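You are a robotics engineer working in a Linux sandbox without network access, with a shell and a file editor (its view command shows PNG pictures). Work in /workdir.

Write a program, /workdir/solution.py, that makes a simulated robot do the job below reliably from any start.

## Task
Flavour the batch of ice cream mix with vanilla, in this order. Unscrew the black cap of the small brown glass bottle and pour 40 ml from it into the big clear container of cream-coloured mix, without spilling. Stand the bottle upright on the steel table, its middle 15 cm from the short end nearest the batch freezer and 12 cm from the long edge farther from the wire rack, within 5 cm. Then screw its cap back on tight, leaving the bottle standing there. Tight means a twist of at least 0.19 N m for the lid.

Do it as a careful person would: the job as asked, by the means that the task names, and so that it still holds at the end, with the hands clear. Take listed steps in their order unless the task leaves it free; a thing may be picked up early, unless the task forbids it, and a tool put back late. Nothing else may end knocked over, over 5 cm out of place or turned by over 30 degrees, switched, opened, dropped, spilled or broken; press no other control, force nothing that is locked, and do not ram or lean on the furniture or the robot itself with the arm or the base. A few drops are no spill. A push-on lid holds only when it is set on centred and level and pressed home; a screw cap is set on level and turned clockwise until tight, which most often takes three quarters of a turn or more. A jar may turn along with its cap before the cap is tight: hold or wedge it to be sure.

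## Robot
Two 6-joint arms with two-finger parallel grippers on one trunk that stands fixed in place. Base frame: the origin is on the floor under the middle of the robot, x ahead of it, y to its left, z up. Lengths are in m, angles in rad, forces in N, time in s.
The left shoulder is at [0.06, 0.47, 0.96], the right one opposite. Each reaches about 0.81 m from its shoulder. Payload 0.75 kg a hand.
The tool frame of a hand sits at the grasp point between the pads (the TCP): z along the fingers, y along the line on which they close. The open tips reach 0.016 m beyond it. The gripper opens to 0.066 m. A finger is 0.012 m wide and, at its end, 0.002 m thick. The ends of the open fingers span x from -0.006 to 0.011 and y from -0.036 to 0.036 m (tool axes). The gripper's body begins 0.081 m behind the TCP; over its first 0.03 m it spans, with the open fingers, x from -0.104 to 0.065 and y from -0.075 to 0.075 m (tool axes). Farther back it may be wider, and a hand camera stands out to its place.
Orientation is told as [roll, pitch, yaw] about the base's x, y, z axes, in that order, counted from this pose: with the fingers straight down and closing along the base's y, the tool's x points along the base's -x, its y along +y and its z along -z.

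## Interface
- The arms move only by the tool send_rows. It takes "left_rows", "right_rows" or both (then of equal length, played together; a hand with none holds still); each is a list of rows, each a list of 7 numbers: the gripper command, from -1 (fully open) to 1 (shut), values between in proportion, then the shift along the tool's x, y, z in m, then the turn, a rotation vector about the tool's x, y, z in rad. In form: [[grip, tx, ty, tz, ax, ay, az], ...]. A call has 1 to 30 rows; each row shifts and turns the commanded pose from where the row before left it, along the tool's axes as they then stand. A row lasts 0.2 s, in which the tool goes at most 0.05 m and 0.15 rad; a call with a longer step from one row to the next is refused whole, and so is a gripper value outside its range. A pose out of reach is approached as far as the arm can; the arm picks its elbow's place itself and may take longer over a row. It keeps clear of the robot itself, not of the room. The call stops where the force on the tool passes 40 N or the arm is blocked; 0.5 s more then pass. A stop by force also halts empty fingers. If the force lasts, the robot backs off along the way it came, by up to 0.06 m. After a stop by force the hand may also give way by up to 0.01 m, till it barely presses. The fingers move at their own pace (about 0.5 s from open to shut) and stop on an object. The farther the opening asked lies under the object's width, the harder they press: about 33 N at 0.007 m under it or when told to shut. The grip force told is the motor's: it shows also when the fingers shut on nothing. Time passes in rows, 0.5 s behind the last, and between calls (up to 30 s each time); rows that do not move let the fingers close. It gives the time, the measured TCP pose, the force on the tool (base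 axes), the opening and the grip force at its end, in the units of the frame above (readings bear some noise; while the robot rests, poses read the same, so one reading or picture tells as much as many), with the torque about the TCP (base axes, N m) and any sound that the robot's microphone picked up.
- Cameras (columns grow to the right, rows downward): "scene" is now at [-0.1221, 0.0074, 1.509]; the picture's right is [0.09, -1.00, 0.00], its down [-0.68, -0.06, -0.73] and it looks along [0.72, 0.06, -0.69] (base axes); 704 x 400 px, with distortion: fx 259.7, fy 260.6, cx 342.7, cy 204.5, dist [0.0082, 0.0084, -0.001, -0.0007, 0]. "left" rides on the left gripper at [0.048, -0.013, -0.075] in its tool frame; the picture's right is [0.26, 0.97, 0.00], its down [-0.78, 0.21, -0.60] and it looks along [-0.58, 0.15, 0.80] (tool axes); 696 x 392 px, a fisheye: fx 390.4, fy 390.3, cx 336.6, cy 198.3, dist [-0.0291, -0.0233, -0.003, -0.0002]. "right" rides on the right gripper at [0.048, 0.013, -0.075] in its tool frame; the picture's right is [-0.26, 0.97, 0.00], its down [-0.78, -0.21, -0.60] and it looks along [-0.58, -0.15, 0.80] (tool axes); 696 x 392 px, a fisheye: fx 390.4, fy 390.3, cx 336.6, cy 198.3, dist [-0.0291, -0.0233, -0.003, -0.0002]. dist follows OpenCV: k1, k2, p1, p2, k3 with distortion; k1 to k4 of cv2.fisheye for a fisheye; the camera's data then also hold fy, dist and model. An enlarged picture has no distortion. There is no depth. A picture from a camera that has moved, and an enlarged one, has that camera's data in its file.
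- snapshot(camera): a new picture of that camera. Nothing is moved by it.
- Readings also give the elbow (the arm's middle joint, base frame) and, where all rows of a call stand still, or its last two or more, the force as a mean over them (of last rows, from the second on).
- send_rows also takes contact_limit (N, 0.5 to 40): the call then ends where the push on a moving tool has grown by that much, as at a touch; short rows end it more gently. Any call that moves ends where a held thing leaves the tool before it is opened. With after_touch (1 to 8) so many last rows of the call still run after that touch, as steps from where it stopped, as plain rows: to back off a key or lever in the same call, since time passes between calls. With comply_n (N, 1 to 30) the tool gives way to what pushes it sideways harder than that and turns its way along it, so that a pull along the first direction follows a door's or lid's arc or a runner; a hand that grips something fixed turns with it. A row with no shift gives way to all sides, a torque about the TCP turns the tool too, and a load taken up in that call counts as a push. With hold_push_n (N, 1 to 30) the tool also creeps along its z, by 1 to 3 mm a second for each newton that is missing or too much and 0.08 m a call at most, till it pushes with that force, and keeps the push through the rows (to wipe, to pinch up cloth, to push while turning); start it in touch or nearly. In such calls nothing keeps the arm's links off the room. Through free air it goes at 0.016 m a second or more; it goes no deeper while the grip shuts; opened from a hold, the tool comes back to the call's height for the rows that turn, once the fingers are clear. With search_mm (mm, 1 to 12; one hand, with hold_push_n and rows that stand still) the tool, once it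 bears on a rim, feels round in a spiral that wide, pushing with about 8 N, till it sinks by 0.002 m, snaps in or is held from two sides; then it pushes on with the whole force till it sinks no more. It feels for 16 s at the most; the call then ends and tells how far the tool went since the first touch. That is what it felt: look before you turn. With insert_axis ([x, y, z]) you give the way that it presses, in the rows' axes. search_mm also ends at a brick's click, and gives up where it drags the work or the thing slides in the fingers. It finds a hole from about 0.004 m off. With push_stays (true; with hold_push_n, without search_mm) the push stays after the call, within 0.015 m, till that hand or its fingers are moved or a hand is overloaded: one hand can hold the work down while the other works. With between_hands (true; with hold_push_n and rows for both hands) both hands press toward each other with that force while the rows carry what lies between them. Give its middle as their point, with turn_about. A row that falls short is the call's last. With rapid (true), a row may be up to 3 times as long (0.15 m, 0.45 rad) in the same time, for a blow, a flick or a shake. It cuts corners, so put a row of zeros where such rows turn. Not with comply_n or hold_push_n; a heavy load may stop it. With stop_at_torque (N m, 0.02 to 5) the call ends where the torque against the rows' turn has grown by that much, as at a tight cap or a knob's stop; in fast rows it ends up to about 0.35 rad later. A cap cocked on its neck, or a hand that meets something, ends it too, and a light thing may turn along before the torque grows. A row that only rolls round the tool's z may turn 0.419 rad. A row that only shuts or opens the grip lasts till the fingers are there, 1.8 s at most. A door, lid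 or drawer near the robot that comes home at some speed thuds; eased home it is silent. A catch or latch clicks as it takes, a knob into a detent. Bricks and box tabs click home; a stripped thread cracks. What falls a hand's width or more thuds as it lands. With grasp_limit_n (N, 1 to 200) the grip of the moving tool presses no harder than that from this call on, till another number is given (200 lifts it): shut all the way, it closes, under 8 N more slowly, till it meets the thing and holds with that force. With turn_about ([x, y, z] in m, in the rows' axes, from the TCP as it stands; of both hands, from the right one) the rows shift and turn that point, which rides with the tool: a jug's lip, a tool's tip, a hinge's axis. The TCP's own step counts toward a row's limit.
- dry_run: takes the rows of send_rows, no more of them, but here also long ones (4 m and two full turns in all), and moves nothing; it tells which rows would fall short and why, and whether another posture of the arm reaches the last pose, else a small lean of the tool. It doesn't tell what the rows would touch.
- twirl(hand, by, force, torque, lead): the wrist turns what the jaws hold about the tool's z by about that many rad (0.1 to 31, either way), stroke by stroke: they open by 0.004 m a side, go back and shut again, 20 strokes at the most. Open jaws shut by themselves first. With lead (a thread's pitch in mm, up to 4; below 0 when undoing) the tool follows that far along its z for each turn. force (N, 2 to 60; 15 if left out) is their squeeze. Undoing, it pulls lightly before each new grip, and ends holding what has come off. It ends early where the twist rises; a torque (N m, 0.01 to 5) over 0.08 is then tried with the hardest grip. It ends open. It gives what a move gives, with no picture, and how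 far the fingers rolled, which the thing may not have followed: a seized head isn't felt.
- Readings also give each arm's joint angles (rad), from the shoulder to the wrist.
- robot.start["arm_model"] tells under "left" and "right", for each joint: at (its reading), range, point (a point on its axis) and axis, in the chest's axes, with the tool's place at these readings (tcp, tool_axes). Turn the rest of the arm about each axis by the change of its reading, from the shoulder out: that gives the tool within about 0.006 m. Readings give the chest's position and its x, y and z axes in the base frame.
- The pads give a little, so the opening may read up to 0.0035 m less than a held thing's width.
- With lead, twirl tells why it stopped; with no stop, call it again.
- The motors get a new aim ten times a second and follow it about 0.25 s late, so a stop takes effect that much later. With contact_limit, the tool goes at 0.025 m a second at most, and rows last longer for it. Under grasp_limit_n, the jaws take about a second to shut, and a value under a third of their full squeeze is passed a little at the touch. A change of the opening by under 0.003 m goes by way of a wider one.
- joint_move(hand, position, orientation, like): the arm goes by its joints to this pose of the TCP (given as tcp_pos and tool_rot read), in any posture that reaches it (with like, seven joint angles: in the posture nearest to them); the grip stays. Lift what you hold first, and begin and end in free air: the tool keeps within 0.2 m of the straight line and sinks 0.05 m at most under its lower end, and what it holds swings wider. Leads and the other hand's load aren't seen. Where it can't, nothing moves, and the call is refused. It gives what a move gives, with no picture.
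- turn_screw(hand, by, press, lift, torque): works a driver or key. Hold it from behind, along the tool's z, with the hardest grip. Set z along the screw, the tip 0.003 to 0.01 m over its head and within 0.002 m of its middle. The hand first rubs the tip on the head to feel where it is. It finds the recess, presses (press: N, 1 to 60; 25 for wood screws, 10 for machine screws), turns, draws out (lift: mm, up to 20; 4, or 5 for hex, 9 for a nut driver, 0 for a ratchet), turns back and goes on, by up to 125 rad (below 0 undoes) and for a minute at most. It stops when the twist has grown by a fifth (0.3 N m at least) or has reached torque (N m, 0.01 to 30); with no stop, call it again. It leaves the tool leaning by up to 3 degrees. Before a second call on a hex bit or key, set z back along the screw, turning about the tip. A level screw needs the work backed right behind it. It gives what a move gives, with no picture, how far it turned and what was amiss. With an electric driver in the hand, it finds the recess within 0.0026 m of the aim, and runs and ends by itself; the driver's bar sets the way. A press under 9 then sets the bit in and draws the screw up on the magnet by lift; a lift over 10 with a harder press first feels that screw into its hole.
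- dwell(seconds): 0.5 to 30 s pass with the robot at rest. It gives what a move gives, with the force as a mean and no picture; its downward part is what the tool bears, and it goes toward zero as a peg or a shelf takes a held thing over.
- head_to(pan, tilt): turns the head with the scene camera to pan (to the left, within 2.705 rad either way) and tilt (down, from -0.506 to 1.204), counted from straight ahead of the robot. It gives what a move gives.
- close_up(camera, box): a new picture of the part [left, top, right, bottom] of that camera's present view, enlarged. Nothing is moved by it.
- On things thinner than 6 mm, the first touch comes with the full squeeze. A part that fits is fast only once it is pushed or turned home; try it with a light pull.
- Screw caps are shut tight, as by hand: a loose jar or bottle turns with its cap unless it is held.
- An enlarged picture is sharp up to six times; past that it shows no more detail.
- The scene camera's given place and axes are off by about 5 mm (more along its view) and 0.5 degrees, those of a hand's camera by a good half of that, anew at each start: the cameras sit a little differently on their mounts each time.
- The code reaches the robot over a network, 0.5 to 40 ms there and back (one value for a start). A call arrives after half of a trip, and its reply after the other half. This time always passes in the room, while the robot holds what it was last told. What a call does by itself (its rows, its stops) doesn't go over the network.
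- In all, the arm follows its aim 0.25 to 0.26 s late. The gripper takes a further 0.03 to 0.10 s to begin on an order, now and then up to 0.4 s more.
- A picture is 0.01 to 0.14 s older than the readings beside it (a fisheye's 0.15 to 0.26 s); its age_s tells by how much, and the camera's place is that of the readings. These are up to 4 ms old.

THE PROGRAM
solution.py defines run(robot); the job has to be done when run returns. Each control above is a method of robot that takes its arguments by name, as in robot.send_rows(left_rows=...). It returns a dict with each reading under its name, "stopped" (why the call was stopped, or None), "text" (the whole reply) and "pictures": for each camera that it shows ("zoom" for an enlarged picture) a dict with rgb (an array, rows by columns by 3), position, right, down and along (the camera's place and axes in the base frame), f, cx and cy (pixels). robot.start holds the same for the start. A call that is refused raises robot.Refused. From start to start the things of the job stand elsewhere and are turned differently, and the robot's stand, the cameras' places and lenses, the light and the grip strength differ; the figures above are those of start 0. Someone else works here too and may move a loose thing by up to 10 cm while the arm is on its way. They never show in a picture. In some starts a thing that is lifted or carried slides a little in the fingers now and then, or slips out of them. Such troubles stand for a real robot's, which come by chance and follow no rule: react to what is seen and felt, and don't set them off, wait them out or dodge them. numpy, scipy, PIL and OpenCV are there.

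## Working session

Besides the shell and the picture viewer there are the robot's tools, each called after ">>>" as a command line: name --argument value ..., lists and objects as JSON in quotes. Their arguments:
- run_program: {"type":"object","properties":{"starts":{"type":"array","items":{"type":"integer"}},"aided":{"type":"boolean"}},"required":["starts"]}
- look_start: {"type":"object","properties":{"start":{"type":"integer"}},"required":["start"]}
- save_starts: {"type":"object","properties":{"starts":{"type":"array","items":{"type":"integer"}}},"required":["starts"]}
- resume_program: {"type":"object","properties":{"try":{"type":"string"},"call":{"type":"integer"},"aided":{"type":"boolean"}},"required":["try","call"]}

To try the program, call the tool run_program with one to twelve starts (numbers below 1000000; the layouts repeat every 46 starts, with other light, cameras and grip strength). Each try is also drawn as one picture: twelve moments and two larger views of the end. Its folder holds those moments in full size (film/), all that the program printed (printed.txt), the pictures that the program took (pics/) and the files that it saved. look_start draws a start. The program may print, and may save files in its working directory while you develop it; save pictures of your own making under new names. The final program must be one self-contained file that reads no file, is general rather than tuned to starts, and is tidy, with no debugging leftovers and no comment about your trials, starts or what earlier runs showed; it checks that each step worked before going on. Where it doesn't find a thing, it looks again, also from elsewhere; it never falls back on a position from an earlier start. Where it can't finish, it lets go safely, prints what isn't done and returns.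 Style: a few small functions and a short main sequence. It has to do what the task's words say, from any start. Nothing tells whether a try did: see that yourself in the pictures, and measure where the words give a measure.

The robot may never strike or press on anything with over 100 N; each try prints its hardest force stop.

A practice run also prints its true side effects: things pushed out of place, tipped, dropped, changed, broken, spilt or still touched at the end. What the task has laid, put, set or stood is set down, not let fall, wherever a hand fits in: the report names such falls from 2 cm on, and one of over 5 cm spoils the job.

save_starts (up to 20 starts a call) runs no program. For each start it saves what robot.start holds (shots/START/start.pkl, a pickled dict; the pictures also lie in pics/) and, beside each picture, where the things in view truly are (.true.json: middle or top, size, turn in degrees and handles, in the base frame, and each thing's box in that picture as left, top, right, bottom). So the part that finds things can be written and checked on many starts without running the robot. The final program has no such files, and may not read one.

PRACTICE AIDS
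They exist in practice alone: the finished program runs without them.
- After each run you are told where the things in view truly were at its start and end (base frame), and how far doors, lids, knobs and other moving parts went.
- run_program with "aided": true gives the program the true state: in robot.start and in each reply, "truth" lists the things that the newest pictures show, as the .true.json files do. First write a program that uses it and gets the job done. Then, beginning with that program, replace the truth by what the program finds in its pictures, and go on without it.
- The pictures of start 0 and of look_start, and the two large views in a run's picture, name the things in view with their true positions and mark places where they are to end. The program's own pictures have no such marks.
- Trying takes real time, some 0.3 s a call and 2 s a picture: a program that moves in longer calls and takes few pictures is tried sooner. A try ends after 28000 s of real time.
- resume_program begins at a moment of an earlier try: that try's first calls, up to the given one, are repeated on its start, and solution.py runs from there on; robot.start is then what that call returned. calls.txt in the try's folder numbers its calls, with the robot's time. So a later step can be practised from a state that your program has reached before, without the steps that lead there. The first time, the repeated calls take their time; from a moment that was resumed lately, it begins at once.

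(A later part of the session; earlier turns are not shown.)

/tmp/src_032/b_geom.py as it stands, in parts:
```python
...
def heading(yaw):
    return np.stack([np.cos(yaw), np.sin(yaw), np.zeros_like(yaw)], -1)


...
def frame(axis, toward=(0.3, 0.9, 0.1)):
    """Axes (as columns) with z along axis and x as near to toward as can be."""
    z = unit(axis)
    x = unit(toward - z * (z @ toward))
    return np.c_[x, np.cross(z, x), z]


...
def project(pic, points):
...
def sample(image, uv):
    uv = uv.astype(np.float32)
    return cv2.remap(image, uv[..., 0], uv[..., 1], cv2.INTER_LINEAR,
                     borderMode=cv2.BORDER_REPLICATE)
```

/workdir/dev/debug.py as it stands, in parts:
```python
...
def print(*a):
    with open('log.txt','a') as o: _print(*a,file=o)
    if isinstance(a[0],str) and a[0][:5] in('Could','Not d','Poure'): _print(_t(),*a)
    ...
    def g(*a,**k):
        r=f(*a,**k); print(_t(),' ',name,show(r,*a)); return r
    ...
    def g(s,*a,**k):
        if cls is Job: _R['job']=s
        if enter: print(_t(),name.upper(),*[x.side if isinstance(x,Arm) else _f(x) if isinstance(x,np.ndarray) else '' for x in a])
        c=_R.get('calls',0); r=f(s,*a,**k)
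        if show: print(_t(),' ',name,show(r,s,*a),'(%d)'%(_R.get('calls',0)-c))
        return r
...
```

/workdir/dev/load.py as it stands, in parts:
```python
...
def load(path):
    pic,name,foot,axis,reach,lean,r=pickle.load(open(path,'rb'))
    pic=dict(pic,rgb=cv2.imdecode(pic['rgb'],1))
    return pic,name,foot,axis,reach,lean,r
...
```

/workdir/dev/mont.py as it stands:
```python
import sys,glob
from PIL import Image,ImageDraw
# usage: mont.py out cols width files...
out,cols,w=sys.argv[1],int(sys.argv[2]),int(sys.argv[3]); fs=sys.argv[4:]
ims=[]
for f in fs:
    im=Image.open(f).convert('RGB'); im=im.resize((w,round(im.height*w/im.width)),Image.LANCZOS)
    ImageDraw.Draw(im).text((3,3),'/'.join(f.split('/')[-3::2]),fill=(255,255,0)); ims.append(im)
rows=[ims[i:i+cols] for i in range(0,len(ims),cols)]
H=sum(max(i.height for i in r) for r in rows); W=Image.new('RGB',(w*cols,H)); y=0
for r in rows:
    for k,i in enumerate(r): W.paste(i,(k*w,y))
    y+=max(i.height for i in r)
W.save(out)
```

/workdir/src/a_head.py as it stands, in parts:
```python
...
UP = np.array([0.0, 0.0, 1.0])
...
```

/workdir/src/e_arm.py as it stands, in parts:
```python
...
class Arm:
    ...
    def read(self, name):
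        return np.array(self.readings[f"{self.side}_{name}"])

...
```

```bash
cd /workdir; cat dev/debug.py; cat dev/build.py; cat dev/load.py; cat show; ls runs | tail -20; ls runs/035_start20 | head -30
```

```text
import pickle as _pk, sys as _sys
_n=[0]; _R={}
_print=print
def print(*a):
    with open('log.txt','a') as o: _print(*a,file=o)
    if isinstance(a[0],str) and a[0][:5] in('Could','Not d','Poure'): _print(_t(),*a)
def _f(v,n=3): return np.round(np.asarray(v,float),n).tolist()
def _t(): return '[%5.1f #%d]'%(_R['job'].readings['t'] if 'job' in _R else 0,_R.get('calls',0))
_fit=fit
def fit(pic,shape,foot,axis,reach,lean=.06,**kw):
    r=_fit(pic,shape,foot,axis,reach,lean,**kw); _n[0]+=1
    name={id(CAP):'cap',id(OPEN_BOTTLE):'open',id(CAPPED_BOTTLE):'capped',id(NECK):'neck'}.get(id(shape),'?')
    who=_sys._getframe(1).f_code.co_name
    if who=='look': who=_sys._getframe(2).f_code.co_name
    print(_t(),'  fit',_n[0],who,name,'q %.2f'%r[2],'foot',_f(r[0],4),'d mm',_f((r[0]-foot)*1e3,1),'axis',_f(r[1]))
    if name=='neck' and who=='set_cap':
        arm=_R['job'].worker; p,A=arm.pose(); T=_R.get('truth',{})
        d=p+A@arm.load.foot-r[0]; h=d@r[1]; est=(d-h*r[1])@A
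        tr=(np.array(T['lid']['centre'])-T['vanilla extract bottle']['centre']) if 'lid' in T and 'vanilla extract bottle' in T else np.zeros(3)*np.nan
        print(_t(),'  AIM',arm.side,'est',_f(est[:2]*1e3,1),'h %.1f'%(h*1e3),'true',_f((tr*[1,1,0]@A)[:2]*1e3,1),'h %.1f'%((T.get('lid',{}).get('centre',[0,0,0])[2]-.8975)*1e3))
    im=np.ascontiguousarray(pic['rgb'][:,:,::-1]); im=(255*(im/255.)**.6).astype(np.uint8)
    for u,v in outline(pic,shape,r[0],r[1],6)[1]: cv2.circle(im,(int(round(u)),int(round(v))),1,(0,255,0),-1)
    cv2.imwrite('f%03d_%s.jpg'%(_n[0],who),im)
    _pk.dump((dict(pic,rgb=cv2.imencode('.png',pic['rgb'])[1]),name,foot,axis,reach,lean,r),open('f%03d_%s.pkl'%(_n[0],who),'wb'))
    return r
def _wrap(name,show):
    f=globals()[name]
    def g(*a,**k):
        r=f(*a,**k); print(_t(),' ',name,show(r,*a)); return r
    globals()[name]=g
_wrap('liquid_surface',lambda r,*a:'level %.4f up %s clear %.2f vol %.1f'%(r[0],_f(r[1]),r[2],contents(r[0])))
_wrap('label_bearing',lambda r,*a:'%.0f (yaw %.0f)'%(np.degrees(r),np.degrees(wrap(r+np.pi/2))))
for _name in ('find_container','find_bottle','find_cap'): _wrap(_name,lambda r,*a:'%.2f %s'%(r[0],r[1] if r[1] is None else _f(r[1])))
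_wrap('find_table',lambda r,*a:'%.2f goal %s'%(r[0],_f(r[1].point(*GOAL_ON_TABLE))))
_wrap('twist',lambda r,arm,angle,*a:'%.2f -> turn %.2f z %.4f T %.2f Fz %.0f w %.4f %s'%(angle,hand_turn(arm),arm.pose()[0][2],arm.read('wrist_torque')[2],arm.read('contact_force')[2],arm.read('grip_width'),r or ''))
_wrap('free_turns',lambda r,*a:_f(r,2))
def _meth(cls,name,show=None,enter=False):
    f=getattr(cls,name)
    def g(s,*a,**k):
        if cls is Job: _R['job']=s
        if enter: print(_t(),name.upper(),*[x.side if isinstance(x,Arm) else _f(x) if isinstance(x,np.ndarray) else '' for x in a])
        c=_R.get('calls',0); r=f(s,*a,**k)
        if show: print(_t(),' ',name,show(r,s,*a),'(%d)'%(_R.get('calls',0)-c))
        return r
    setattr(cls,name,g)
def _err(r,s,pose,*a):
    e=difference(pose,s.pose()); return '%s %s err %s %s q %s F%d w%.1f'%(s.side[0],_f(pose[0]),_f(e[:3]*1e3,1),_f(np.degrees(e[3:]),1),_f(s.read('joint angles'),2),np.linalg.norm(s.read('contact_force')),s.width*1e3)
_meth(Arm,'settle',_err); _meth(Arm,'swing',_err)
_meth(Arm,'set_grip',lambda r,s,g:'%s %.1f w %.4f F %.0f'%(s.side[0],g,r,s.read('gripper_force')))
_meth(Arm,'touch_down',lambda r,s,*a:'%s %s at %s'%(s.side[0],r,_f(s.pose()[0],4)))
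for _name in [n for n in vars(Job) if n in 'survey unscrew pour stand screw_on let_go hold_bottle lift_bottle stand_bottle grip_top lay_cap take_cap set_cap tighten dose recover check'.split()]: _meth(Job,_name,enter=True)
_meth(Job,'tip',lambda r,s,t:'aim %.1f reached %.1f poured before %.1f lag %.2f'%(np.degrees(t),np.degrees(r),s.poured,np.degrees(s.lag)))
_wrap('wears_cap',lambda r,*a:r)
_nudge=Arm.nudge
def nudge(s,*a,**k):
    r=_nudge(s,*a,**k)
    if _sys._getframe(1).f_code.co_name=='touch_down': print('      down',_f(s.pose()[0],4),'lag %.4f'%(s.pose()[0]-s.ordered)[2],'F',s.read('contact_force'))
    return r
Arm.nudge=nudge
_meth(Job,'tighten',lambda r,s,*a:'%.2f'%r); _meth(Job,'stands_firm',lambda r,s,*a:r)
_meth(Job,'cap_comes_off',lambda r,s:r)
_meth(Job,'cap_place',lambda r,s:_f(r))
class _Spy:
    def __init__(s,robot): s._r=robot
    def __getattr__(s,name):
        f=getattr(s._r,name)
        if name in('start','Refused'): return f
        def g(*a,**k):
            _R['calls']=_R.get('calls',0)+1
            try: r=f(*a,**k)
            except s._r.Refused as e:
                print(_t(),'  REFUSED',name,e); raise
            if r.get('stopped'): print(_t(),'  STOPPED',name,r['stopped'])
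            for key in r:
                if 'sound' in key or 'hear' in key:
                    if r[key]: print(_t(),'  SOUND',r[key])
            if 'truth' in r: _R['truth']={t['name']:t for t in r['truth']}
            if k.get('camera')=='scene' and name=='snapshot':
                for t in r.get('truth',[]):
                    if t['name'] in('lid','vanilla extract bottle','clear mix container') and t['centre'][2]<1.45 and not(t['name']=='lid' and t['centre'][2]==1.183):
                        print('        TRUE',t['name'][:7],t['centre'],'yaw',t['yaw'],'tilt',t['tilt'])
            return r
        return g
_run=run
def run(robot): _run(_Spy(robot))
import glob,sys
parts=sorted(glob.glob('/workdir/src/[a-z]*.py'), key=lambda p:p.split('/')[-1].replace('_','0',1))
def source(): return ''.join(open(p).read() for p in parts)
if __name__=='__main__':
    s=source()
    for extra in sys.argv[1:]: s+='\n\n'+open(f'/workdir/dev/{extra}.py').read()
    open('/workdir/solution.py','w').write(s); print([p.split('/')[-1] for p in parts], s.count('\n'),'lines')
import sys,pickle,glob,os
sys.path.insert(0,'/workdir/dev')
import build
exec(build.source())
SH={'cap':CAP,'open':OPEN_BOTTLE,'capped':CAPPED_BOTTLE,'neck':NECK}
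def load(path):
    pic,name,foot,axis,reach,lean,r=pickle.load(open(path,'rb'))
    pic=dict(pic,rgb=cv2.imdecode(pic['rgb'],1))
    return pic,name,foot,axis,reach,lean,r
def f(run,n): return glob.glob('/workdir/runs/%s*/f%03d_*.pkl'%(run,n))[0]
def gam(rgb,g=.55): return (255*(np.ascontiguousarray(rgb[:,:,::-1])/255.)**g).astype(np.uint8)
#!/bin/bash
# show RUN [grep pattern]
cut -c1-175 /workdir/runs/$1/log.txt | grep -v "TRUE clear" | grep -E "${2:-.}"
030_start4
030_start5
031_start0
032_start1
032_start2
032_start4
032_start6
033_start6
034_start11
034_start13
034_start3
034_start4
034_start7
034_start8
035_start14
035_start20
035_start21
035_start29
035_start31
035_start33
calls.txt
f001_spot.jpg
f001_spot.pkl
f002_close_in.jpg
f002_close_in.pkl
f003_close_in.jpg
f003_close_in.pkl
f004_close_in.jpg
f004_close_in.pkl
f005_look_at_load.jpg
f005_look_at_load.pkl
f006_spot.jpg
f006_spot.pkl
f007_close_in.jpg
f007_close_in.pkl
f008_close_in.jpg
f008_close_in.pkl
f009_close_in.jpg
f009_close_in.pkl
f010_close_in.jpg
f010_close_in.pkl
f011_close_in.jpg
f011_close_in.pkl
f012_spot.jpg
f012_spot.pkl
f013_spot.jpg
f013_spot.pkl
f014_close_in.jpg
f014_close_in.pkl
f015_close_in.jpg
```

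```bash
cd /workdir; cat runs/035_start20/printed.txt; grep -n -E "AIM|touch_down|set_cap|Could|look" runs/035_start20/log.txt | cut -c1-220 | head -150
```

```text
[294.1 #242] Could not screw the cap on: the right camera does not see the thing where it was.
[416.0 #346] Could not screw the cap on: the right camera does not see the thing where it was.
[524.3 #435] Could not screw the cap on: the right camera does not see the thing where it was.
[583.9 #484] Could not screw the cap on: the cap is not to be seen standing.
[643.8 #537] Could not screw the cap on: the right camera does not see the thing where it was.
[824.2 #686] Poured 41 ml; the bottle stands at its place, its cap tight.
46:[ 45.6 #39]   fit 5 look_at_load capped q 0.84 foot [0.0713, -0.0005, 0.0129] d mm [0.8, -0.5, 0.9] axis [-0.975, 0.002, -0.224]
54:[ 54.9 #47]   touch_down r True at [0.3099, -0.1098, 0.9596] (7)
115:[139.1 #104]   touch_down r True at [0.4383, -0.3495, 0.908] (4)
163:[176.7 #138]   fit 17 look_at_load open q 0.94 foot [0.0706, 0.0004, 0.0109] d mm [0.2, 0.4, -1.1] axis [-0.974, -0.006, -0.225]
169:[181.3 #144]   fit 18 look_at_load open q 0.94 foot [0.0707, 0.0003, 0.011] d mm [0.1, -0.0, 0.1] axis [-0.974, -0.006, -0.227]
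172:[185.1 #147]   fit 19 look_at_load open q 0.86 foot [0.0694, 0.0009, 0.0119] d mm [-1.3, 0.6, 0.9] axis [-0.974, -0.01, -0.228]
182:[197.2 #156]   fit 20 look_at_load open q 0.93 foot [0.0706, 0.0003, 0.0112] d mm [-0.1, -0.1, 0.2] axis [-0.973, -0.005, -0.229]
185:[201.1 #159]   fit 21 look_at_load open q 0.88 foot [0.0712, 0.0011, 0.011] d mm [0.5, 0.9, -0.1] axis [-0.966, -0.016, -0.258]
195:[213.9 #169]   fit 22 look_at_load open q 0.93 foot [0.0713, 0.001, 0.0113] d mm [0.1, -0.2, 0.3] axis [-0.965, -0.015, -0.261]
207:[220.3 #175]   fit 23 look_at_load open q 0.92 foot [0.0712, 0.001, 0.0114] d mm [-0.1, -0.0, 0.1] axis [-0.965, -0.014, -0.262]
214:[232.4 #185]   touch_down r True at [0.3718, -0.2346, 0.9633] (6)
274:[289.6 #237]   fit 33 look_at_load cap q 0.57 foot [-0.0025, 0.0002, 0.0204] d mm [-2.5, 0.2, 1.4] axis [0.006, 0.01, -1.0]
279:Could not screw the cap on: the right camera does not see the thing where it was.
288:[307.8 #251]   fit 36 look_at_load cap q 0.58 foot [-0.0028, 0.0002, 0.0198] d mm [-0.3, 0.0, -0.5] axis [0.006, 0.008, -1.0]
299:[324.8 #262]   touch_down r True at [0.3025, -0.0687, 0.9271] (4)
370:[403.3 #332]   fit 53 look_at_load cap q 0.64 foot [0.0003, 0.0002, 0.0176] d mm [0.3, 0.2, -1.4] axis [0.029, -0.005, -1.0]
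376:[412.6 #342]   fit 56 set_cap neck q 0.60 foot [0.321, -0.2378, 0.893] d mm [0.6, -0.0, 0.5] axis [0.134, 0.058, 0.989]
377:[412.6 #342]   AIM right est [-0.2, -0.1] h 153.8 true [0.7, -1.9] h 152.5
379:[416.0 #346]   fit 57 set_cap neck q 0.42 foot [0.323, -0.236, 0.8935] d mm [2.0, 1.8, 0.5] axis [0.134, 0.058, 0.989]
380:[416.0 #346]   AIM right est [-2.6, 0.5] h 140.5 true [-0.6, -1.3] h 140.5
381:Could not screw the cap on: the right camera does not see the thing where it was.
390:[429.0 #355]   fit 58 look_at_load cap q 0.77 foot [-0.0001, 0.0001, 0.0175] d mm [-0.4, -0.0, -0.1] axis [0.063, -0.001, -0.998]
401:[444.6 #365]   touch_down r True at [0.3028, -0.0691, 0.9247] (4)
462:[511.3 #421]   fit 71 look_at_load cap q 0.56 foot [0.0024, 0.001, 0.0172] d mm [2.4, 1.0, -1.8] axis [0.012, -0.017, -1.0]
468:[520.8 #431]   fit 74 set_cap neck q 0.66 foot [0.322, -0.2401, 0.8945] d mm [1.2, -0.1, 1.4] axis [0.143, 0.072, 0.987]
469:[520.8 #431]   AIM right est [-0.4, -0.6] h 152.6 true [1.4, -3.7] h 151.5
471:[524.3 #435]   fit 75 set_cap neck q 0.40 foot [0.3234, -0.2379, 0.894] d mm [1.3, 2.2, -0.4] axis [0.144, 0.072, 0.987]
472:[524.3 #435]   AIM right est [-2.4, 1.6] h 141.3 true [-0.2, -2.2] h 140.5
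473:Could not screw the cap on: the right camera does not see the thing where it was.
482:[537.4 #444]   fit 76 look_at_load cap q 0.60 foot [0.0025, 0.001, 0.0174] d mm [0.1, -0.1, 0.2] axis [0.041, -0.011, -0.999]
494:[555.0 #455]   touch_down r True at [0.3022, -0.0695, 0.9187] (5)
535:Could not screw the cap on: the cap is not to be seen standing.
589:[638.6 #531]   fit 95 look_at_load cap q 0.57 foot [0.0026, -0.0001, 0.015] d mm [2.6, -0.1, -4.0] axis [0.011, -0.011, -1.0]
594:Could not screw the cap on: the right camera does not see the thing where it was.
603:[657.4 #546]   fit 98 look_at_load cap q 0.52 foot [0.0022, 0.0001, 0.0149] d mm [-0.3, 0.2, -0.1] axis [0.031, -0.028, -0.999]
619:[678.5 #561]   touch_down r True at [0.3011, -0.0704, 0.9109] (9)
685:[754.9 #628]   fit 113 look_at_load cap q 0.53 foot [0.0018, 0.0008, 0.0167] d mm [1.8, 0.8, -2.3] axis [0.012, -0.016, -1.0]
691:[763.2 #637]   fit 116 set_cap neck q 0.61 foot [0.3241, -0.2363, 0.893] d mm [0.6, 0.4, 0.9] axis [0.13, 0.044, 0.991]
692:[763.2 #637]   AIM right est [-0.7, 0.5] h 152.8 true [-0.2, -2.2] h 150.5
694:[765.8 #640]   fit 117 set_cap neck q 0.89 foot [0.3256, -0.2347, 0.894] d mm [1.4, 1.6, 1.0] axis [0.129, 0.044, 0.991]
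695:[765.8 #640]   AIM right est [-1.4, 1.4] h 141.4 true [-0.6, -1.3] h 140.5
702:[776.7 #649]   touch_down r True at [0.3432, -0.2292, 1.0402] (6)
703:[777.8 #651]   fit 118 set_cap neck q 0.89 foot [0.3252, -0.2359, 0.8959] d mm [-0.4, -1.2, 1.9] axis [0.129, 0.044, 0.991]
704:[777.8 #651]   AIM right est [0.8, 0.6] h 129.5 true [1.3, -0.6] h 129.5
705:[779.0 #653]   fit 119 look_at_load cap q 0.43 foot [0.0034, 0.0007, 0.0157] d mm [1.5, -0.1, -1.0] axis [-0.002, -0.008, -1.0]
```

```bash
cd /workdir; sed -n 255,285p runs/035_start20/log.txt | cut -c1-200; echo ...; sed -n 365,384p runs/035_start20/log.txt | cut -c1-200;  sed -n 60,100p runs/035_start20/log.txt | cut -c1-200; cd runs/035_start20; python3 /workdir/dev/mont.py /tmp/m.png 3 520 f007*.jpg f008*.jpg f033*.jpg f034*.jpg f035*.jpg f054*.jpg f055*.jpg f056*.jpg f057*.jpg
```

```text
[254.4 #210]   fit 29 close_in cap q 0.65 foot [0.4377, -0.3452, 0.8915] d mm [1.6, -1.8, -0.7] axis [0.06, 0.068, 0.996]
[261.6 #216]   settle r [0.439, -0.344, 0.91] err [-0.9, -1.2, -0.6] [-0.1, 0.1, -0.3] q [0.34, 0.29, 0.0, 1.7, -0.05, 1.24, 1.96] F6 w65.9 (6)
[262.9 #217]   set_grip r 1.0 w 0.0275 F 33 (1)
[265.8 #218]   settle r [0.439, -0.345, 1.114] err [-3.0, 0.7, 1.8] [0.2, 0.1, -0.5] q [0.32, 0.15, 0.0, 1.19, 0.0, 1.8, 1.93] F11 w27.5 (1)
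[269.1 #219]   twist -4.73 -> turn 2.79 z 1.1178 T 0.01 Fz 4 w 0.0275 
[271.5 #220]   settle r [0.347, -0.233, 1.114] err [0.8, -0.7, -4.1] [-1.2, -0.6, 0.7] q [0.7, 0.06, 0.0, 1.33, -0.02, 1.76, -2.81] F14 w27.1 (1)
[271.5 #220] HOLD_BOTTLE left
[273.2 #221]   swing l [0.196, 0.137, 1.34] err [1.3, -0.0, -5.5] [0.9, 0.4, 0.2] q [1.18, -0.54, 0.0, 1.66, -0.0, 0.68, 0.0] F13 w65.9 (1)
[274.8 #222]   swing l [0.277, -0.064, 1.101] err [0.4, 0.2, -2.9] [0.5, 0.3, 0.1] q [1.18, 0.14, 0.0, 1.79, -0.01, -0.14, 0.01] F7 w65.9 (1)
[276.9 #223]   settle l [0.307, -0.136, 0.984] err [0.4, -0.1, -2.4] [0.6, -0.3, 0.0] q [1.18, 0.55, 0.0, 1.59, 0.01, -0.35, -0.02] F15 w65.9 (1)
[277.9 #225]   fit 30 close_in open q 0.98 foot [0.349, -0.2173, 0.8796] d mm [2.5, 15.9, -10.5] axis [0.018, -0.061, 0.998]
[279.9 #226]   settle l [0.329, -0.171, 0.967] err [-2.0, -0.2, -1.3] [0.2, -0.0, -0.3] q [1.18, 0.68, 0.0, 1.36, -0.01, -0.19, 0.0] F19 w65.9 (1)
[280.9 #228]   fit 31 close_in open q 0.97 foot [0.3486, -0.2176, 0.8809] d mm [-0.4, -0.4, 1.3] axis [0.016, -0.057, 0.998]
[282.6 #229]   settle l [0.342, -0.202, 0.959] err [0.1, -0.9, -0.1] [0.1, -0.1, 0.1] q [1.18, 0.81, 0.0, 1.14, 0.03, -0.11, -0.04] F23 w65.9 (1)
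[283.6 #231]   fit 32 close_in open q 0.83 foot [0.349, -0.2189, 0.8815] d mm [0.4, -1.2, 0.5] axis [0.009, -0.045, 0.999]
[285.5 #232]   settle l [0.348, -0.218, 0.955] err [0.3, 0.3, -0.8] [-0.1, -0.1, -0.1] q [1.17, 0.88, 0.0, 1.03, -0.04, -0.09, 0.02] F25 w65.9 (1)
[286.6 #233]   set_grip l 1.0 w 0.0573 F 34 (1)
[287.5 #234] SET_CAP 
[288.6 #235]   settle r [0.353, -0.215, 1.091] err [2.1, -2.4, -0.8] [-0.6, -0.2, -1.2] q [0.74, 0.17, 0.0, 1.25, -0.06, 1.81, -2.76] F19 w27.1 (1)
[289.6 #237]   fit 33 look_at_load cap q 0.57 foot [-0.0025, 0.0002, 0.0204] d mm [-2.5, 0.2, 1.4] axis [0.006, 0.01, -1.0]
[289.6 #237]   settle r [0.355, -0.214, 1.092] err [-0.0, -2.7, -1.5] [-0.6, -0.2, -1.1] q [0.74, 0.17, 0.0, 1.25, -0.06, 1.81, -2.76] F17 w27.1 (0)
[291.1 #239]   fit 34 close_in open q 0.46 foot [0.3252, -0.2365, 0.8915] d mm [-21.3, -3.3, -0.7] axis [0.1, 0.098, 0.99]
[293.1 #240]   settle r [0.346, -0.217, 1.076] err [-0.0, 0.4, 0.2] [0.1, 0.5, 0.6] q [0.73, 0.18, 0.0, 1.3, -0.0, 1.81, -2.81] F5 w27.1 (1)
[294.1 #242]   fit 35 close_in open q 0.37 foot [0.3258, -0.2393, 0.8935] d mm [0.5, -2.9, 2.0] axis [0.103, 0.073, 0.992]
Could not screw the cap on: the right camera does not see the thing where it was.
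[294.1 #242] RECOVER
[294.1 #242] LET_GO
[296.9 #244]   set_grip l -1.0 w 0.0659 F 0 (1)
[299.4 #245]   settle l [0.335, -0.182, 0.965] err [1.6, 0.5, -10.7] [0.9, 0.3, 0.3] q [1.17, 0.74, 0.0, 1.3, 0.01, -0.2, -0.01] F24 w65.9 (1)
[302.3 #246]   settle l [0.278, -0.048, 1.002] err [-0.9, 0.2, 5.9] [-0.6, -0.1, -0.3] q [1.17, 0.24, 0.0, 1.99, -0.02, -0.42, 0.02] F17 w65.9 (1)
[304.2 #247]   swing l [0.201, 0.139, 1.34] err [2.7, -8.6, -14.5] [1.6, 0.8, -0.2] q [1.17, -0.52, 0.0, 1.67, 0.0, 0.67, -0.0] F9 w65.9 (1)
...
[394.9 #324]   fit 52 close_in open q 0.89 foot [0.3496, -0.2184, 0.8816] d mm [0.2, -1.3, 0.2] axis [0.009, -0.047, 0.999]
[399.1 #327]   settle l [0.348, -0.217, 0.955] err [0.2, -0.9, 1.2] [-0.1, 0.1, 0.1] q [1.18, 0.88, 0.0, 1.02, 0.03, -0.08, -0.04] F6 w65.9 (3)
[400.3 #328]   set_grip l 1.0 w 0.0571 F 33 (1)
[401.2 #329] SET_CAP 
[402.3 #330]   settle r [0.355, -0.215, 1.091] err [0.1, -0.7, -0.6] [-0.1, 0.4, 0.0] q [0.73, 0.18, 0.0, 1.25, -0.04, 1.81, -2.78] F19 w26.9 (1)
[403.3 #332]   fit 53 look_at_load cap q 0.64 foot [0.0003, 0.0002, 0.0176] d mm [0.3, 0.2, -1.4] axis [0.029, -0.005, -1.0]
[403.3 #332]   settle r [0.355, -0.215, 1.09] err [0.6, -0.5, 1.0] [-0.1, 0.4, 0.0] q [0.73, 0.18, 0.0, 1.24, -0.04, 1.81, -2.78] F17 w26.9 (0)
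[404.8 #334]   fit 54 close_in open q 0.56 foot [0.3228, -0.2339, 0.891] d mm [-26.0, -0.9, -1.2] axis [0.132, 0.065, 0.989]
[406.4 #335]   settle r [0.347, -0.222, 1.073] err [-0.4, 2.7, -1.2] [0.4, 0.1, 0.9] q [0.7, 0.17, 0.0, 1.32, 0.04, 1.79, -2.83] F20 w26.9 (1)
[407.4 #337]   fit 55 close_in open q 0.52 foot [0.3204, -0.2378, 0.8925] d mm [-2.4, -3.9, 1.6] axis [0.134, 0.058, 0.989]
[411.6 #340]   settle r [0.343, -0.228, 1.062] err [0.2, -0.1, 0.2] [-0.2, 0.3, -0.4] q [0.69, 0.14, 0.0, 1.39, 0.04, 1.75, -2.81] F15 w26.9 (3)
[412.6 #342]   fit 56 set_cap neck q 0.60 foot [0.321, -0.2378, 0.893] d mm [0.6, -0.0, 0.5] axis [0.134, 0.058, 0.989]
[412.6 #342]   AIM right est [-0.2, -0.1] h 153.8 true [0.7, -1.9] h 152.5
[414.9 #344]   settle r [0.342, -0.229, 1.051] err [-0.4, 0.5, -0.6] [-0.1, -0.1, -0.1] q [0.69, 0.13, 0.0, 1.44, 0.04, 1.71, -2.82] F17 w26.9 (2)
[416.0 #346]   fit 57 set_cap neck q 0.42 foot [0.323, -0.236, 0.8935] d mm [2.0, 1.8, 0.5] axis [0.134, 0.058, 0.989]
[416.0 #346]   AIM right est [-2.6, 0.5] h 140.5 true [-0.6, -1.3] h 140.5
Could not screw the cap on: the right camera does not see the thing where it was.
[416.0 #346] RECOVER
[416.0 #346] LET_GO
[418.2 #348]   set_grip l -1.0 w 0.0659 F 0 (1)
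        TRUE vanilla [0.286, -0.101, 0.957] yaw 32.0 tilt 0
        TRUE clear m [0.595, -0.176, 1.032] yaw -159.0 tilt 0
        TRUE lid [0.286, -0.101, 1.021] yaw 32.0 tilt 0
[ 63.2 #53]   find_container 1.79 [0.594, -0.182, 0.89]
        TRUE vanilla [0.286, -0.101, 0.957] yaw 32.0 tilt 0
        TRUE clear m [0.595, -0.176, 1.032] yaw -159.0 tilt 0
        TRUE lid [0.286, -0.101, 1.021] yaw 32.0 tilt 0
[ 63.2 #55]   fit 6 spot capped q 0.76 foot [0.2888, -0.1064, 0.89] d mm [1.8, -1.4, 0.0] axis [0.0, -0.004, 1.0]
[ 63.2 #55]   label_bearing -59 (yaw 31)
[ 63.2 #55]   free_turns [-2.7, 2.8]
[ 63.2 #55] GRIP_TOP 
[ 65.5 #56]   swing r [0.252, -0.165, 1.34] err [1.6, 0.3, -6.4] [-0.9, 0.5, -0.4] q [1.01, -0.54, 0.0, 1.66, -0.01, 0.68, 0.0] F6 w65.9 (1)
[ 68.2 #57]   swing r [0.22, -0.216, 1.164] err [-0.4, -0.1, -4.1] [-0.4, 0.2, 0.3] q [1.01, -0.14, 0.0, 1.39, 0.0, 1.9, 2.7] F16 w65.9 (1)
[ 69.4 #58]   swing r [0.289, -0.106, 1.114] err [-1.9, -1.6, -5.6] [-1.0, 0.6, -0.1] q [1.01, 0.28, 0.0, 1.03, 0.0, 1.85, 2.7] F19 w65.9 (1)
[ 70.3 #59]   settle r [0.289, -0.106, 1.092] err [0.9, 0.8, -2.2] [-0.1, 0.2, -0.2] q [1.01, 0.27, 0.0, 1.11, 0.0, 1.76, 2.7] F23 w65.9 (1)
[ 71.3 #61]   fit 7 close_in capped q 0.50 foot [0.2741, -0.1112, 0.8916] d mm [-14.7, -4.8, 1.6] axis [0.016, 0.04, 0.999]
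[ 73.0 #62]   settle r [0.277, -0.105, 1.053] err [1.3, -0.5, -0.2] [-0.2, -0.4, 0.1] q [1.04, 0.26, 0.0, 1.25, -0.01, 1.67, 2.7] F21 w65.9 (1)
[ 74.0 #64]   fit 8 close_in capped q 0.45 foot [0.2778, -0.116, 0.8921] d mm [3.8, -4.8, 0.5] axis [0.002, 0.096, 0.995]
[ 77.2 #66]   settle r [0.278, -0.102, 1.033] err [0.3, 0.5, 0.7] [-0.0, -0.2, 0.1] q [1.06, 0.3, 0.0, 1.26, -0.05, 1.66, 2.72] F4 w65.9 (2)
[ 78.5 #67]   set_grip r 1.0 w 0.0273 F 33 (1)
[ 80.7 #68]   twist -1.96 -> turn -0.75 z 1.0348 T -0.09 Fz 10 w 0.0271 
[ 80.7 #68] HOLD_BOTTLE left
[ 82.4 #69]   swing l [0.193, 0.135, 1.34] err [1.3, 0.6, -7.2] [1.0, 0.5, 0.3] q [1.19, -0.55, 0.0, 1.66, -0.0, 0.68, 0.0] F11 w65.9 (1)
[ 84.1 #70]   swing l [0.221, 0.064, 1.101] err [1.0, -0.1, -0.4] [0.4, 0.2, 0.2] q [1.19, -0.3, 0.0, 2.29, 0.01, -0.2, -0.01] F6 w65.9 (1)
[ 87.3 #72]   settle l [0.25, -0.009, 0.984] err [0.9, -3.3, 2.4] [-0.6, 0.2, -0.3] q [1.19, 0.19, 0.0, 2.19, -0.02, -0.61, 0.02] F8 w65.9 (2)
[ 88.3 #74]   fit 9 close_in capped q 0.87 foot [0.2911, -0.1015, 0.8828] d mm [2.3, 4.8, -7.3] axis [0.027, 0.063, 0.998]
[ 91.2 #76]   settle l [0.272, -0.045, 0.964] err [0.5, -0.7, 2.3] [-0.2, 0.0, 0.1] q [1.18, 0.35, 0.0, 2.05, 0.0, -0.68, 0.05] F5 w65.9 (2)
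[ 92.2 #78]   fit 10 close_in capped q 0.83 foot [0.2944, -0.1058, 0.8844] d mm [3.3, -4.3, 1.6] axis [-0.012, 0.116, 0.993]
[ 93.8 #79]   settle l [0.285, -0.077, 0.958] err [-1.3, -0.3, -0.7] [0.4, -0.2, -0.3] q [1.18, 0.48, 0.0, 1.92, -0.0, -0.72, 0.03] F13 w65.9 (1)
[ 94.8 #81]   fit 11 close_in capped q 0.89 foot [0.2954, -0.1065, 0.8853] d mm [1.0, -0.7, 0.9] axis [-0.028, 0.125, 0.992]
[ 96.8 #82]   settle l [0.295, -0.1, 0.956] err [0.1, -0.2, -0.9] [0.2, 0.2, 0.2] q [1.18, 0.55, 0.0, 1.82, 0.0, -0.7, 0.02] F15 w65.9 (1)
[ 97.9 #83]   set_grip l 1.0 w 0.0552 F 33 (1)
[ 98.8 #84]   free_turns [-2.7, 2.8]
[ 99.9 #85]   set_grip r -0.3 w 0.0430 F 0 (1)
[101.7 #86]   twist 1.96 -> turn -2.69 z 1.0339 T 0.01 Fz 1 w 0.0430 
[101.7 #86]   settle r [0.278, -0.101, 1.035] err [-0.8, 0.2, -0.8] [0.0, 0.0, 0.0] q [1.06, 0.3, 0.0, 1.26, -0.05, 1.66, 2.71] F3 w43.0 (0)
[102.8 #87]   set_grip r 1.0 w 0.0273 F 33 (1)
[107.9 #88]   twist -5.50 -> turn 2.79 z 1.0362 T 0.04 Fz -8 w 0.0273 
[109.8 #89]   cap_comes_off True (1)
[110.9 #90]   settle r [0.278, -0.101, 1.082] err [-1.6, 3.3, -3.9] [0.0, 0.6, 1.3] q [1.04, 0.26, 0.0, 1.17, 0.01, 1.72, -2.82] F15 w27.3 (1)
[112.0 #91]   set_grip l -1.0 w 0.0659 F 0 (1)
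```

View /tmp/m.png

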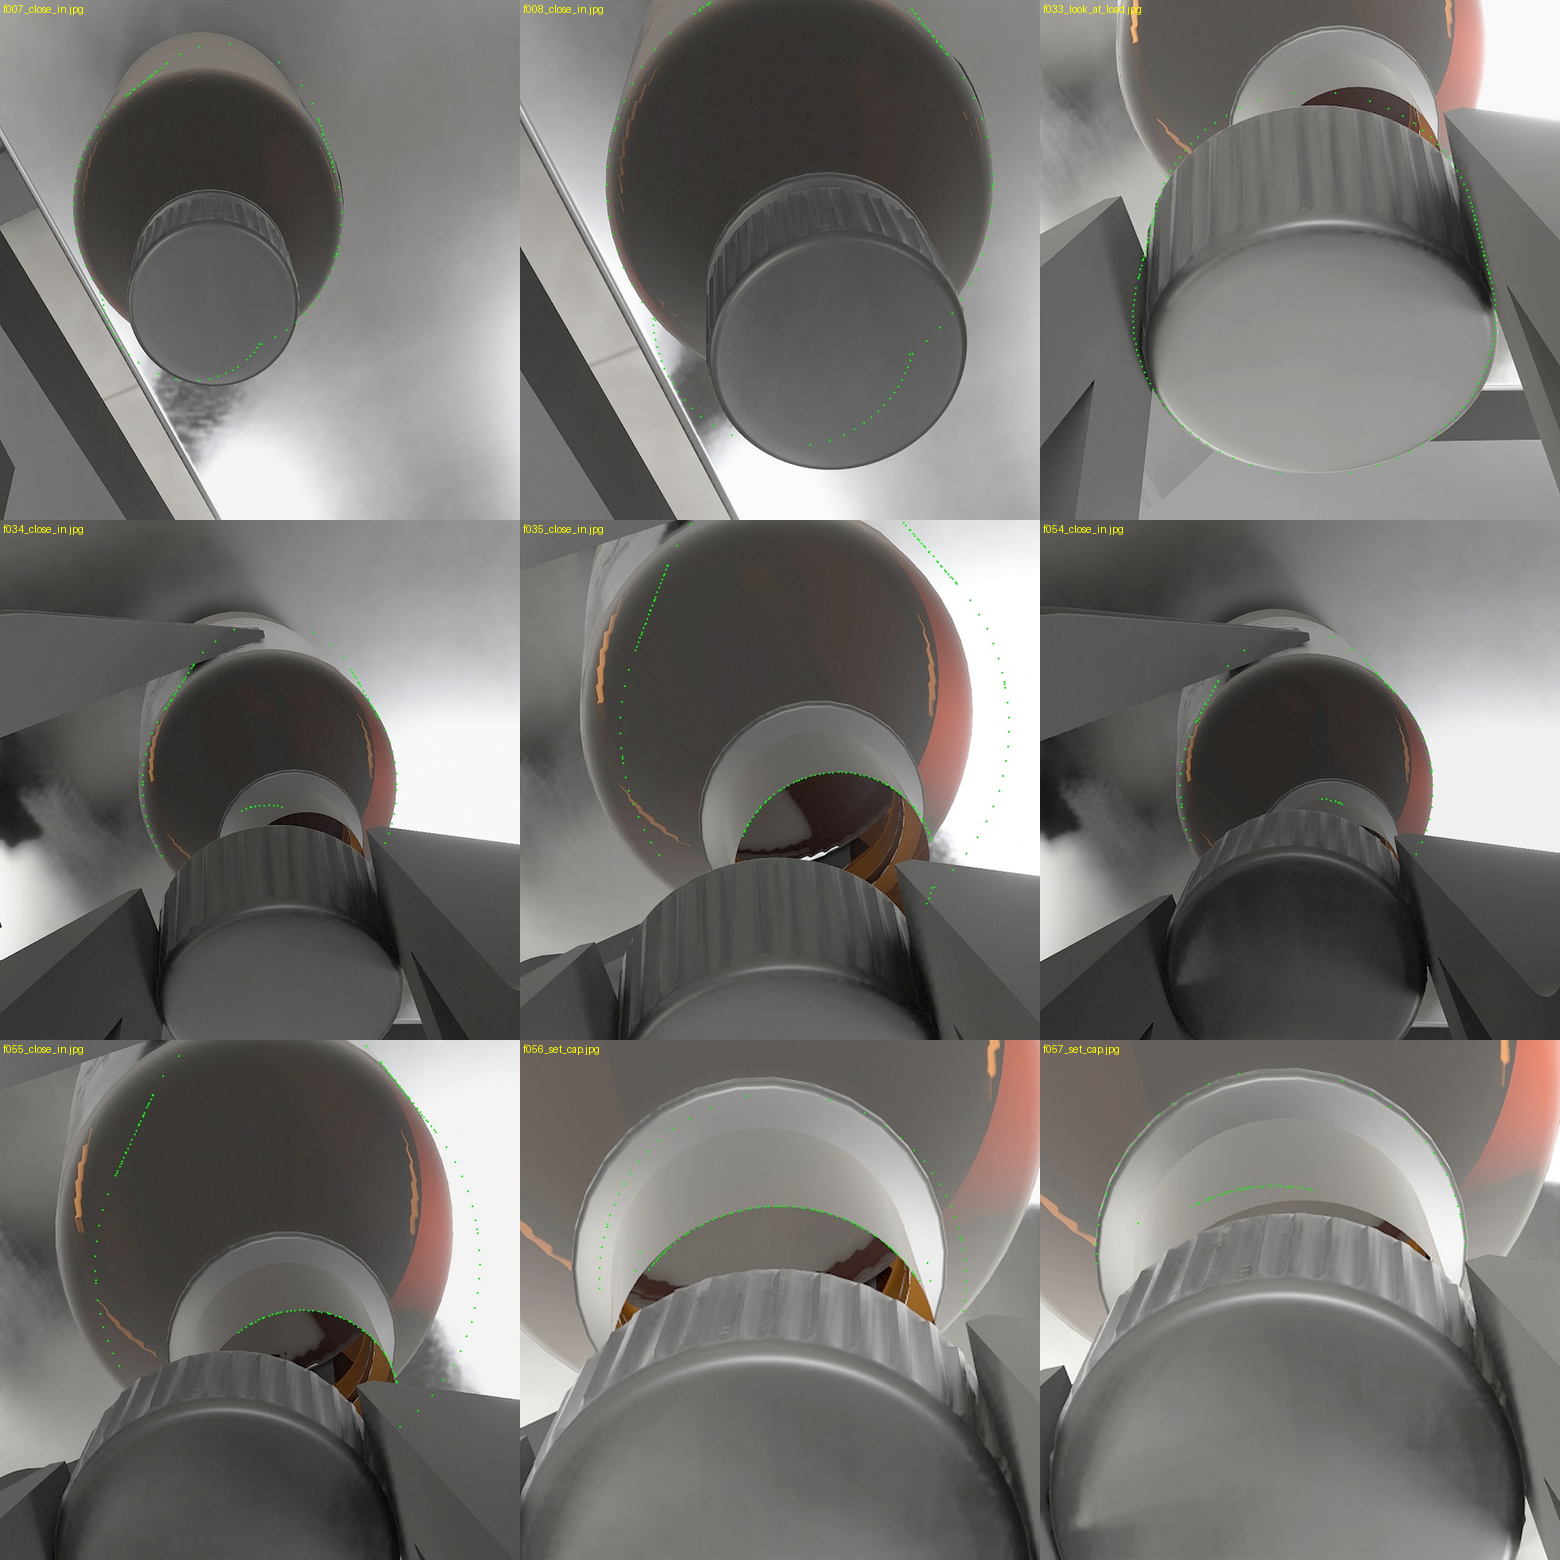

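```bash
cd /workdir; cat > /tmp/lab.py <<'E'
exec(open('/workdir/dev/load.py').read())
# unwrap the wall in side views to find the label's upper edge
outs=[]
for p in sorted(glob.glob('/workdir/runs/03[45]_*/f*_close_in.pkl')):
    pic,name,foot,axis,reach,lean,r=load(p)
    if name=='cap' or abs(pic['along'][2])>.75 or r[2]<.85 or np.max(reach)!=.008: continue
    foot,axis=r[:2]; A=frame(axis,pic['position']-foot)
    z=np.arange(0,.1,.0002); a=np.linspace(-1,1,60)
    P=foot+(.0295*heading(a)[None]+UP*z[:,None,None])@A.T
    im=sample(pic['rgb'],project(pic,P)); g=np.log(im.mean(2)+20.)
    col=g[250:320].mean(0)-g[30:60].mean(0)
    if (col>.5).sum()<10: continue
    prof=g[:,col>.5].mean(1); d=np.gradient(prof)
    print(p[14:],'top %.4f bottom %.4f'%(z[300+np.argmin(d[300:])],z[np.argmax(d[:200])]))
E
python3 /tmp/lab.py | head -30
```

```text
(no output)
```

```bash
cd /workdir; sed -i "s/abs(pic\['along'\]\[2\])>.75 or r\[2\]<.85 or np.max(reach)!=.008/pic['position'][2]>1.04 or r[2]<.8/" /tmp/lab.py; python3 /tmp/lab.py | head -30
```

```text
034_start11/f002_close_in.pkl top 0.0814 bottom 0.0120
035_start31/f174_close_in.pkl top 0.0822 bottom 0.0326
```

```bash
cd /workdir; sed -i "s/pic\['position'\]\[2\]>1.04 or r\[2\]<.8/pic['position'][2]>1.06 or r[2]<.7/; s/if (col>.5).sum()<10: continue/if (col>.3).sum()<6: continue/; s/col>.5/col>.3/g" /tmp/lab.py; python3 /tmp/lab.py | head -30; cd runs; python3 ../dev/mont.py /tmp/m.png 4 400 035_start20/f009*.jpg 035_start20/f010*.jpg 035_start20/f030*.jpg 035_start20/f031*.jpg
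```

```text
034_start11/f002_close_in.pkl top 0.0814 bottom 0.0120
034_start11/f003_close_in.pkl top 0.0814 bottom 0.0306
034_start11/f004_close_in.pkl top 0.0814 bottom 0.0300
034_start11/f015_close_in.pkl top 0.0828 bottom 0.0198
034_start11/f016_close_in.pkl top 0.0930 bottom 0.0386
034_start11/f029_close_in.pkl top 0.0808 bottom 0.0378
034_start11/f038_close_in.pkl top 0.0806 bottom 0.0376
034_start11/f056_close_in.pkl top 0.0808 bottom 0.0372
034_start13/f002_close_in.pkl top 0.0902 bottom 0.0372
034_start13/f003_close_in.pkl top 0.0890 bottom 0.0382
034_start13/f004_close_in.pkl top 0.0876 bottom 0.0374
034_start13/f015_close_in.pkl top 0.0830 bottom 0.0394
034_start13/f016_close_in.pkl top 0.0624 bottom 0.0392
034_start13/f036_close_in.pkl top 0.0694 bottom 0.0392
034_start3/f015_close_in.pkl top 0.0832 bottom 0.0326
034_start3/f016_close_in.pkl top 0.0830 bottom 0.0342
034_start3/f017_close_in.pkl top 0.0614 bottom 0.0348
034_start3/f033_close_in.pkl top 0.0816 bottom 0.0150
034_start4/f010_close_in.pkl top 0.0830 bottom 0.0398
034_start4/f011_close_in.pkl top 0.0634 bottom 0.0330
034_start4/f014_close_in.pkl top 0.0812 bottom 0.0370
034_start4/f015_close_in.pkl top 0.0796 bottom 0.0380
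034_start4/f016_close_in.pkl top 0.0600 bottom 0.0286
034_start4/f032_close_in.pkl top 0.0836 bottom 0.0348
034_start4/f033_close_in.pkl top 0.0826 bottom 0.0092
034_start4/f034_close_in.pkl top 0.0886 bottom 0.0390
034_start7/f005_close_in.pkl top 0.0808 bottom 0.0130
034_start7/f006_close_in.pkl top 0.0628 bottom 0.0390
034_start7/f009_close_in.pkl top 0.0840 bottom 0.0260
034_start7/f010_close_in.pkl top 0.0722 bottom 0.0376
```

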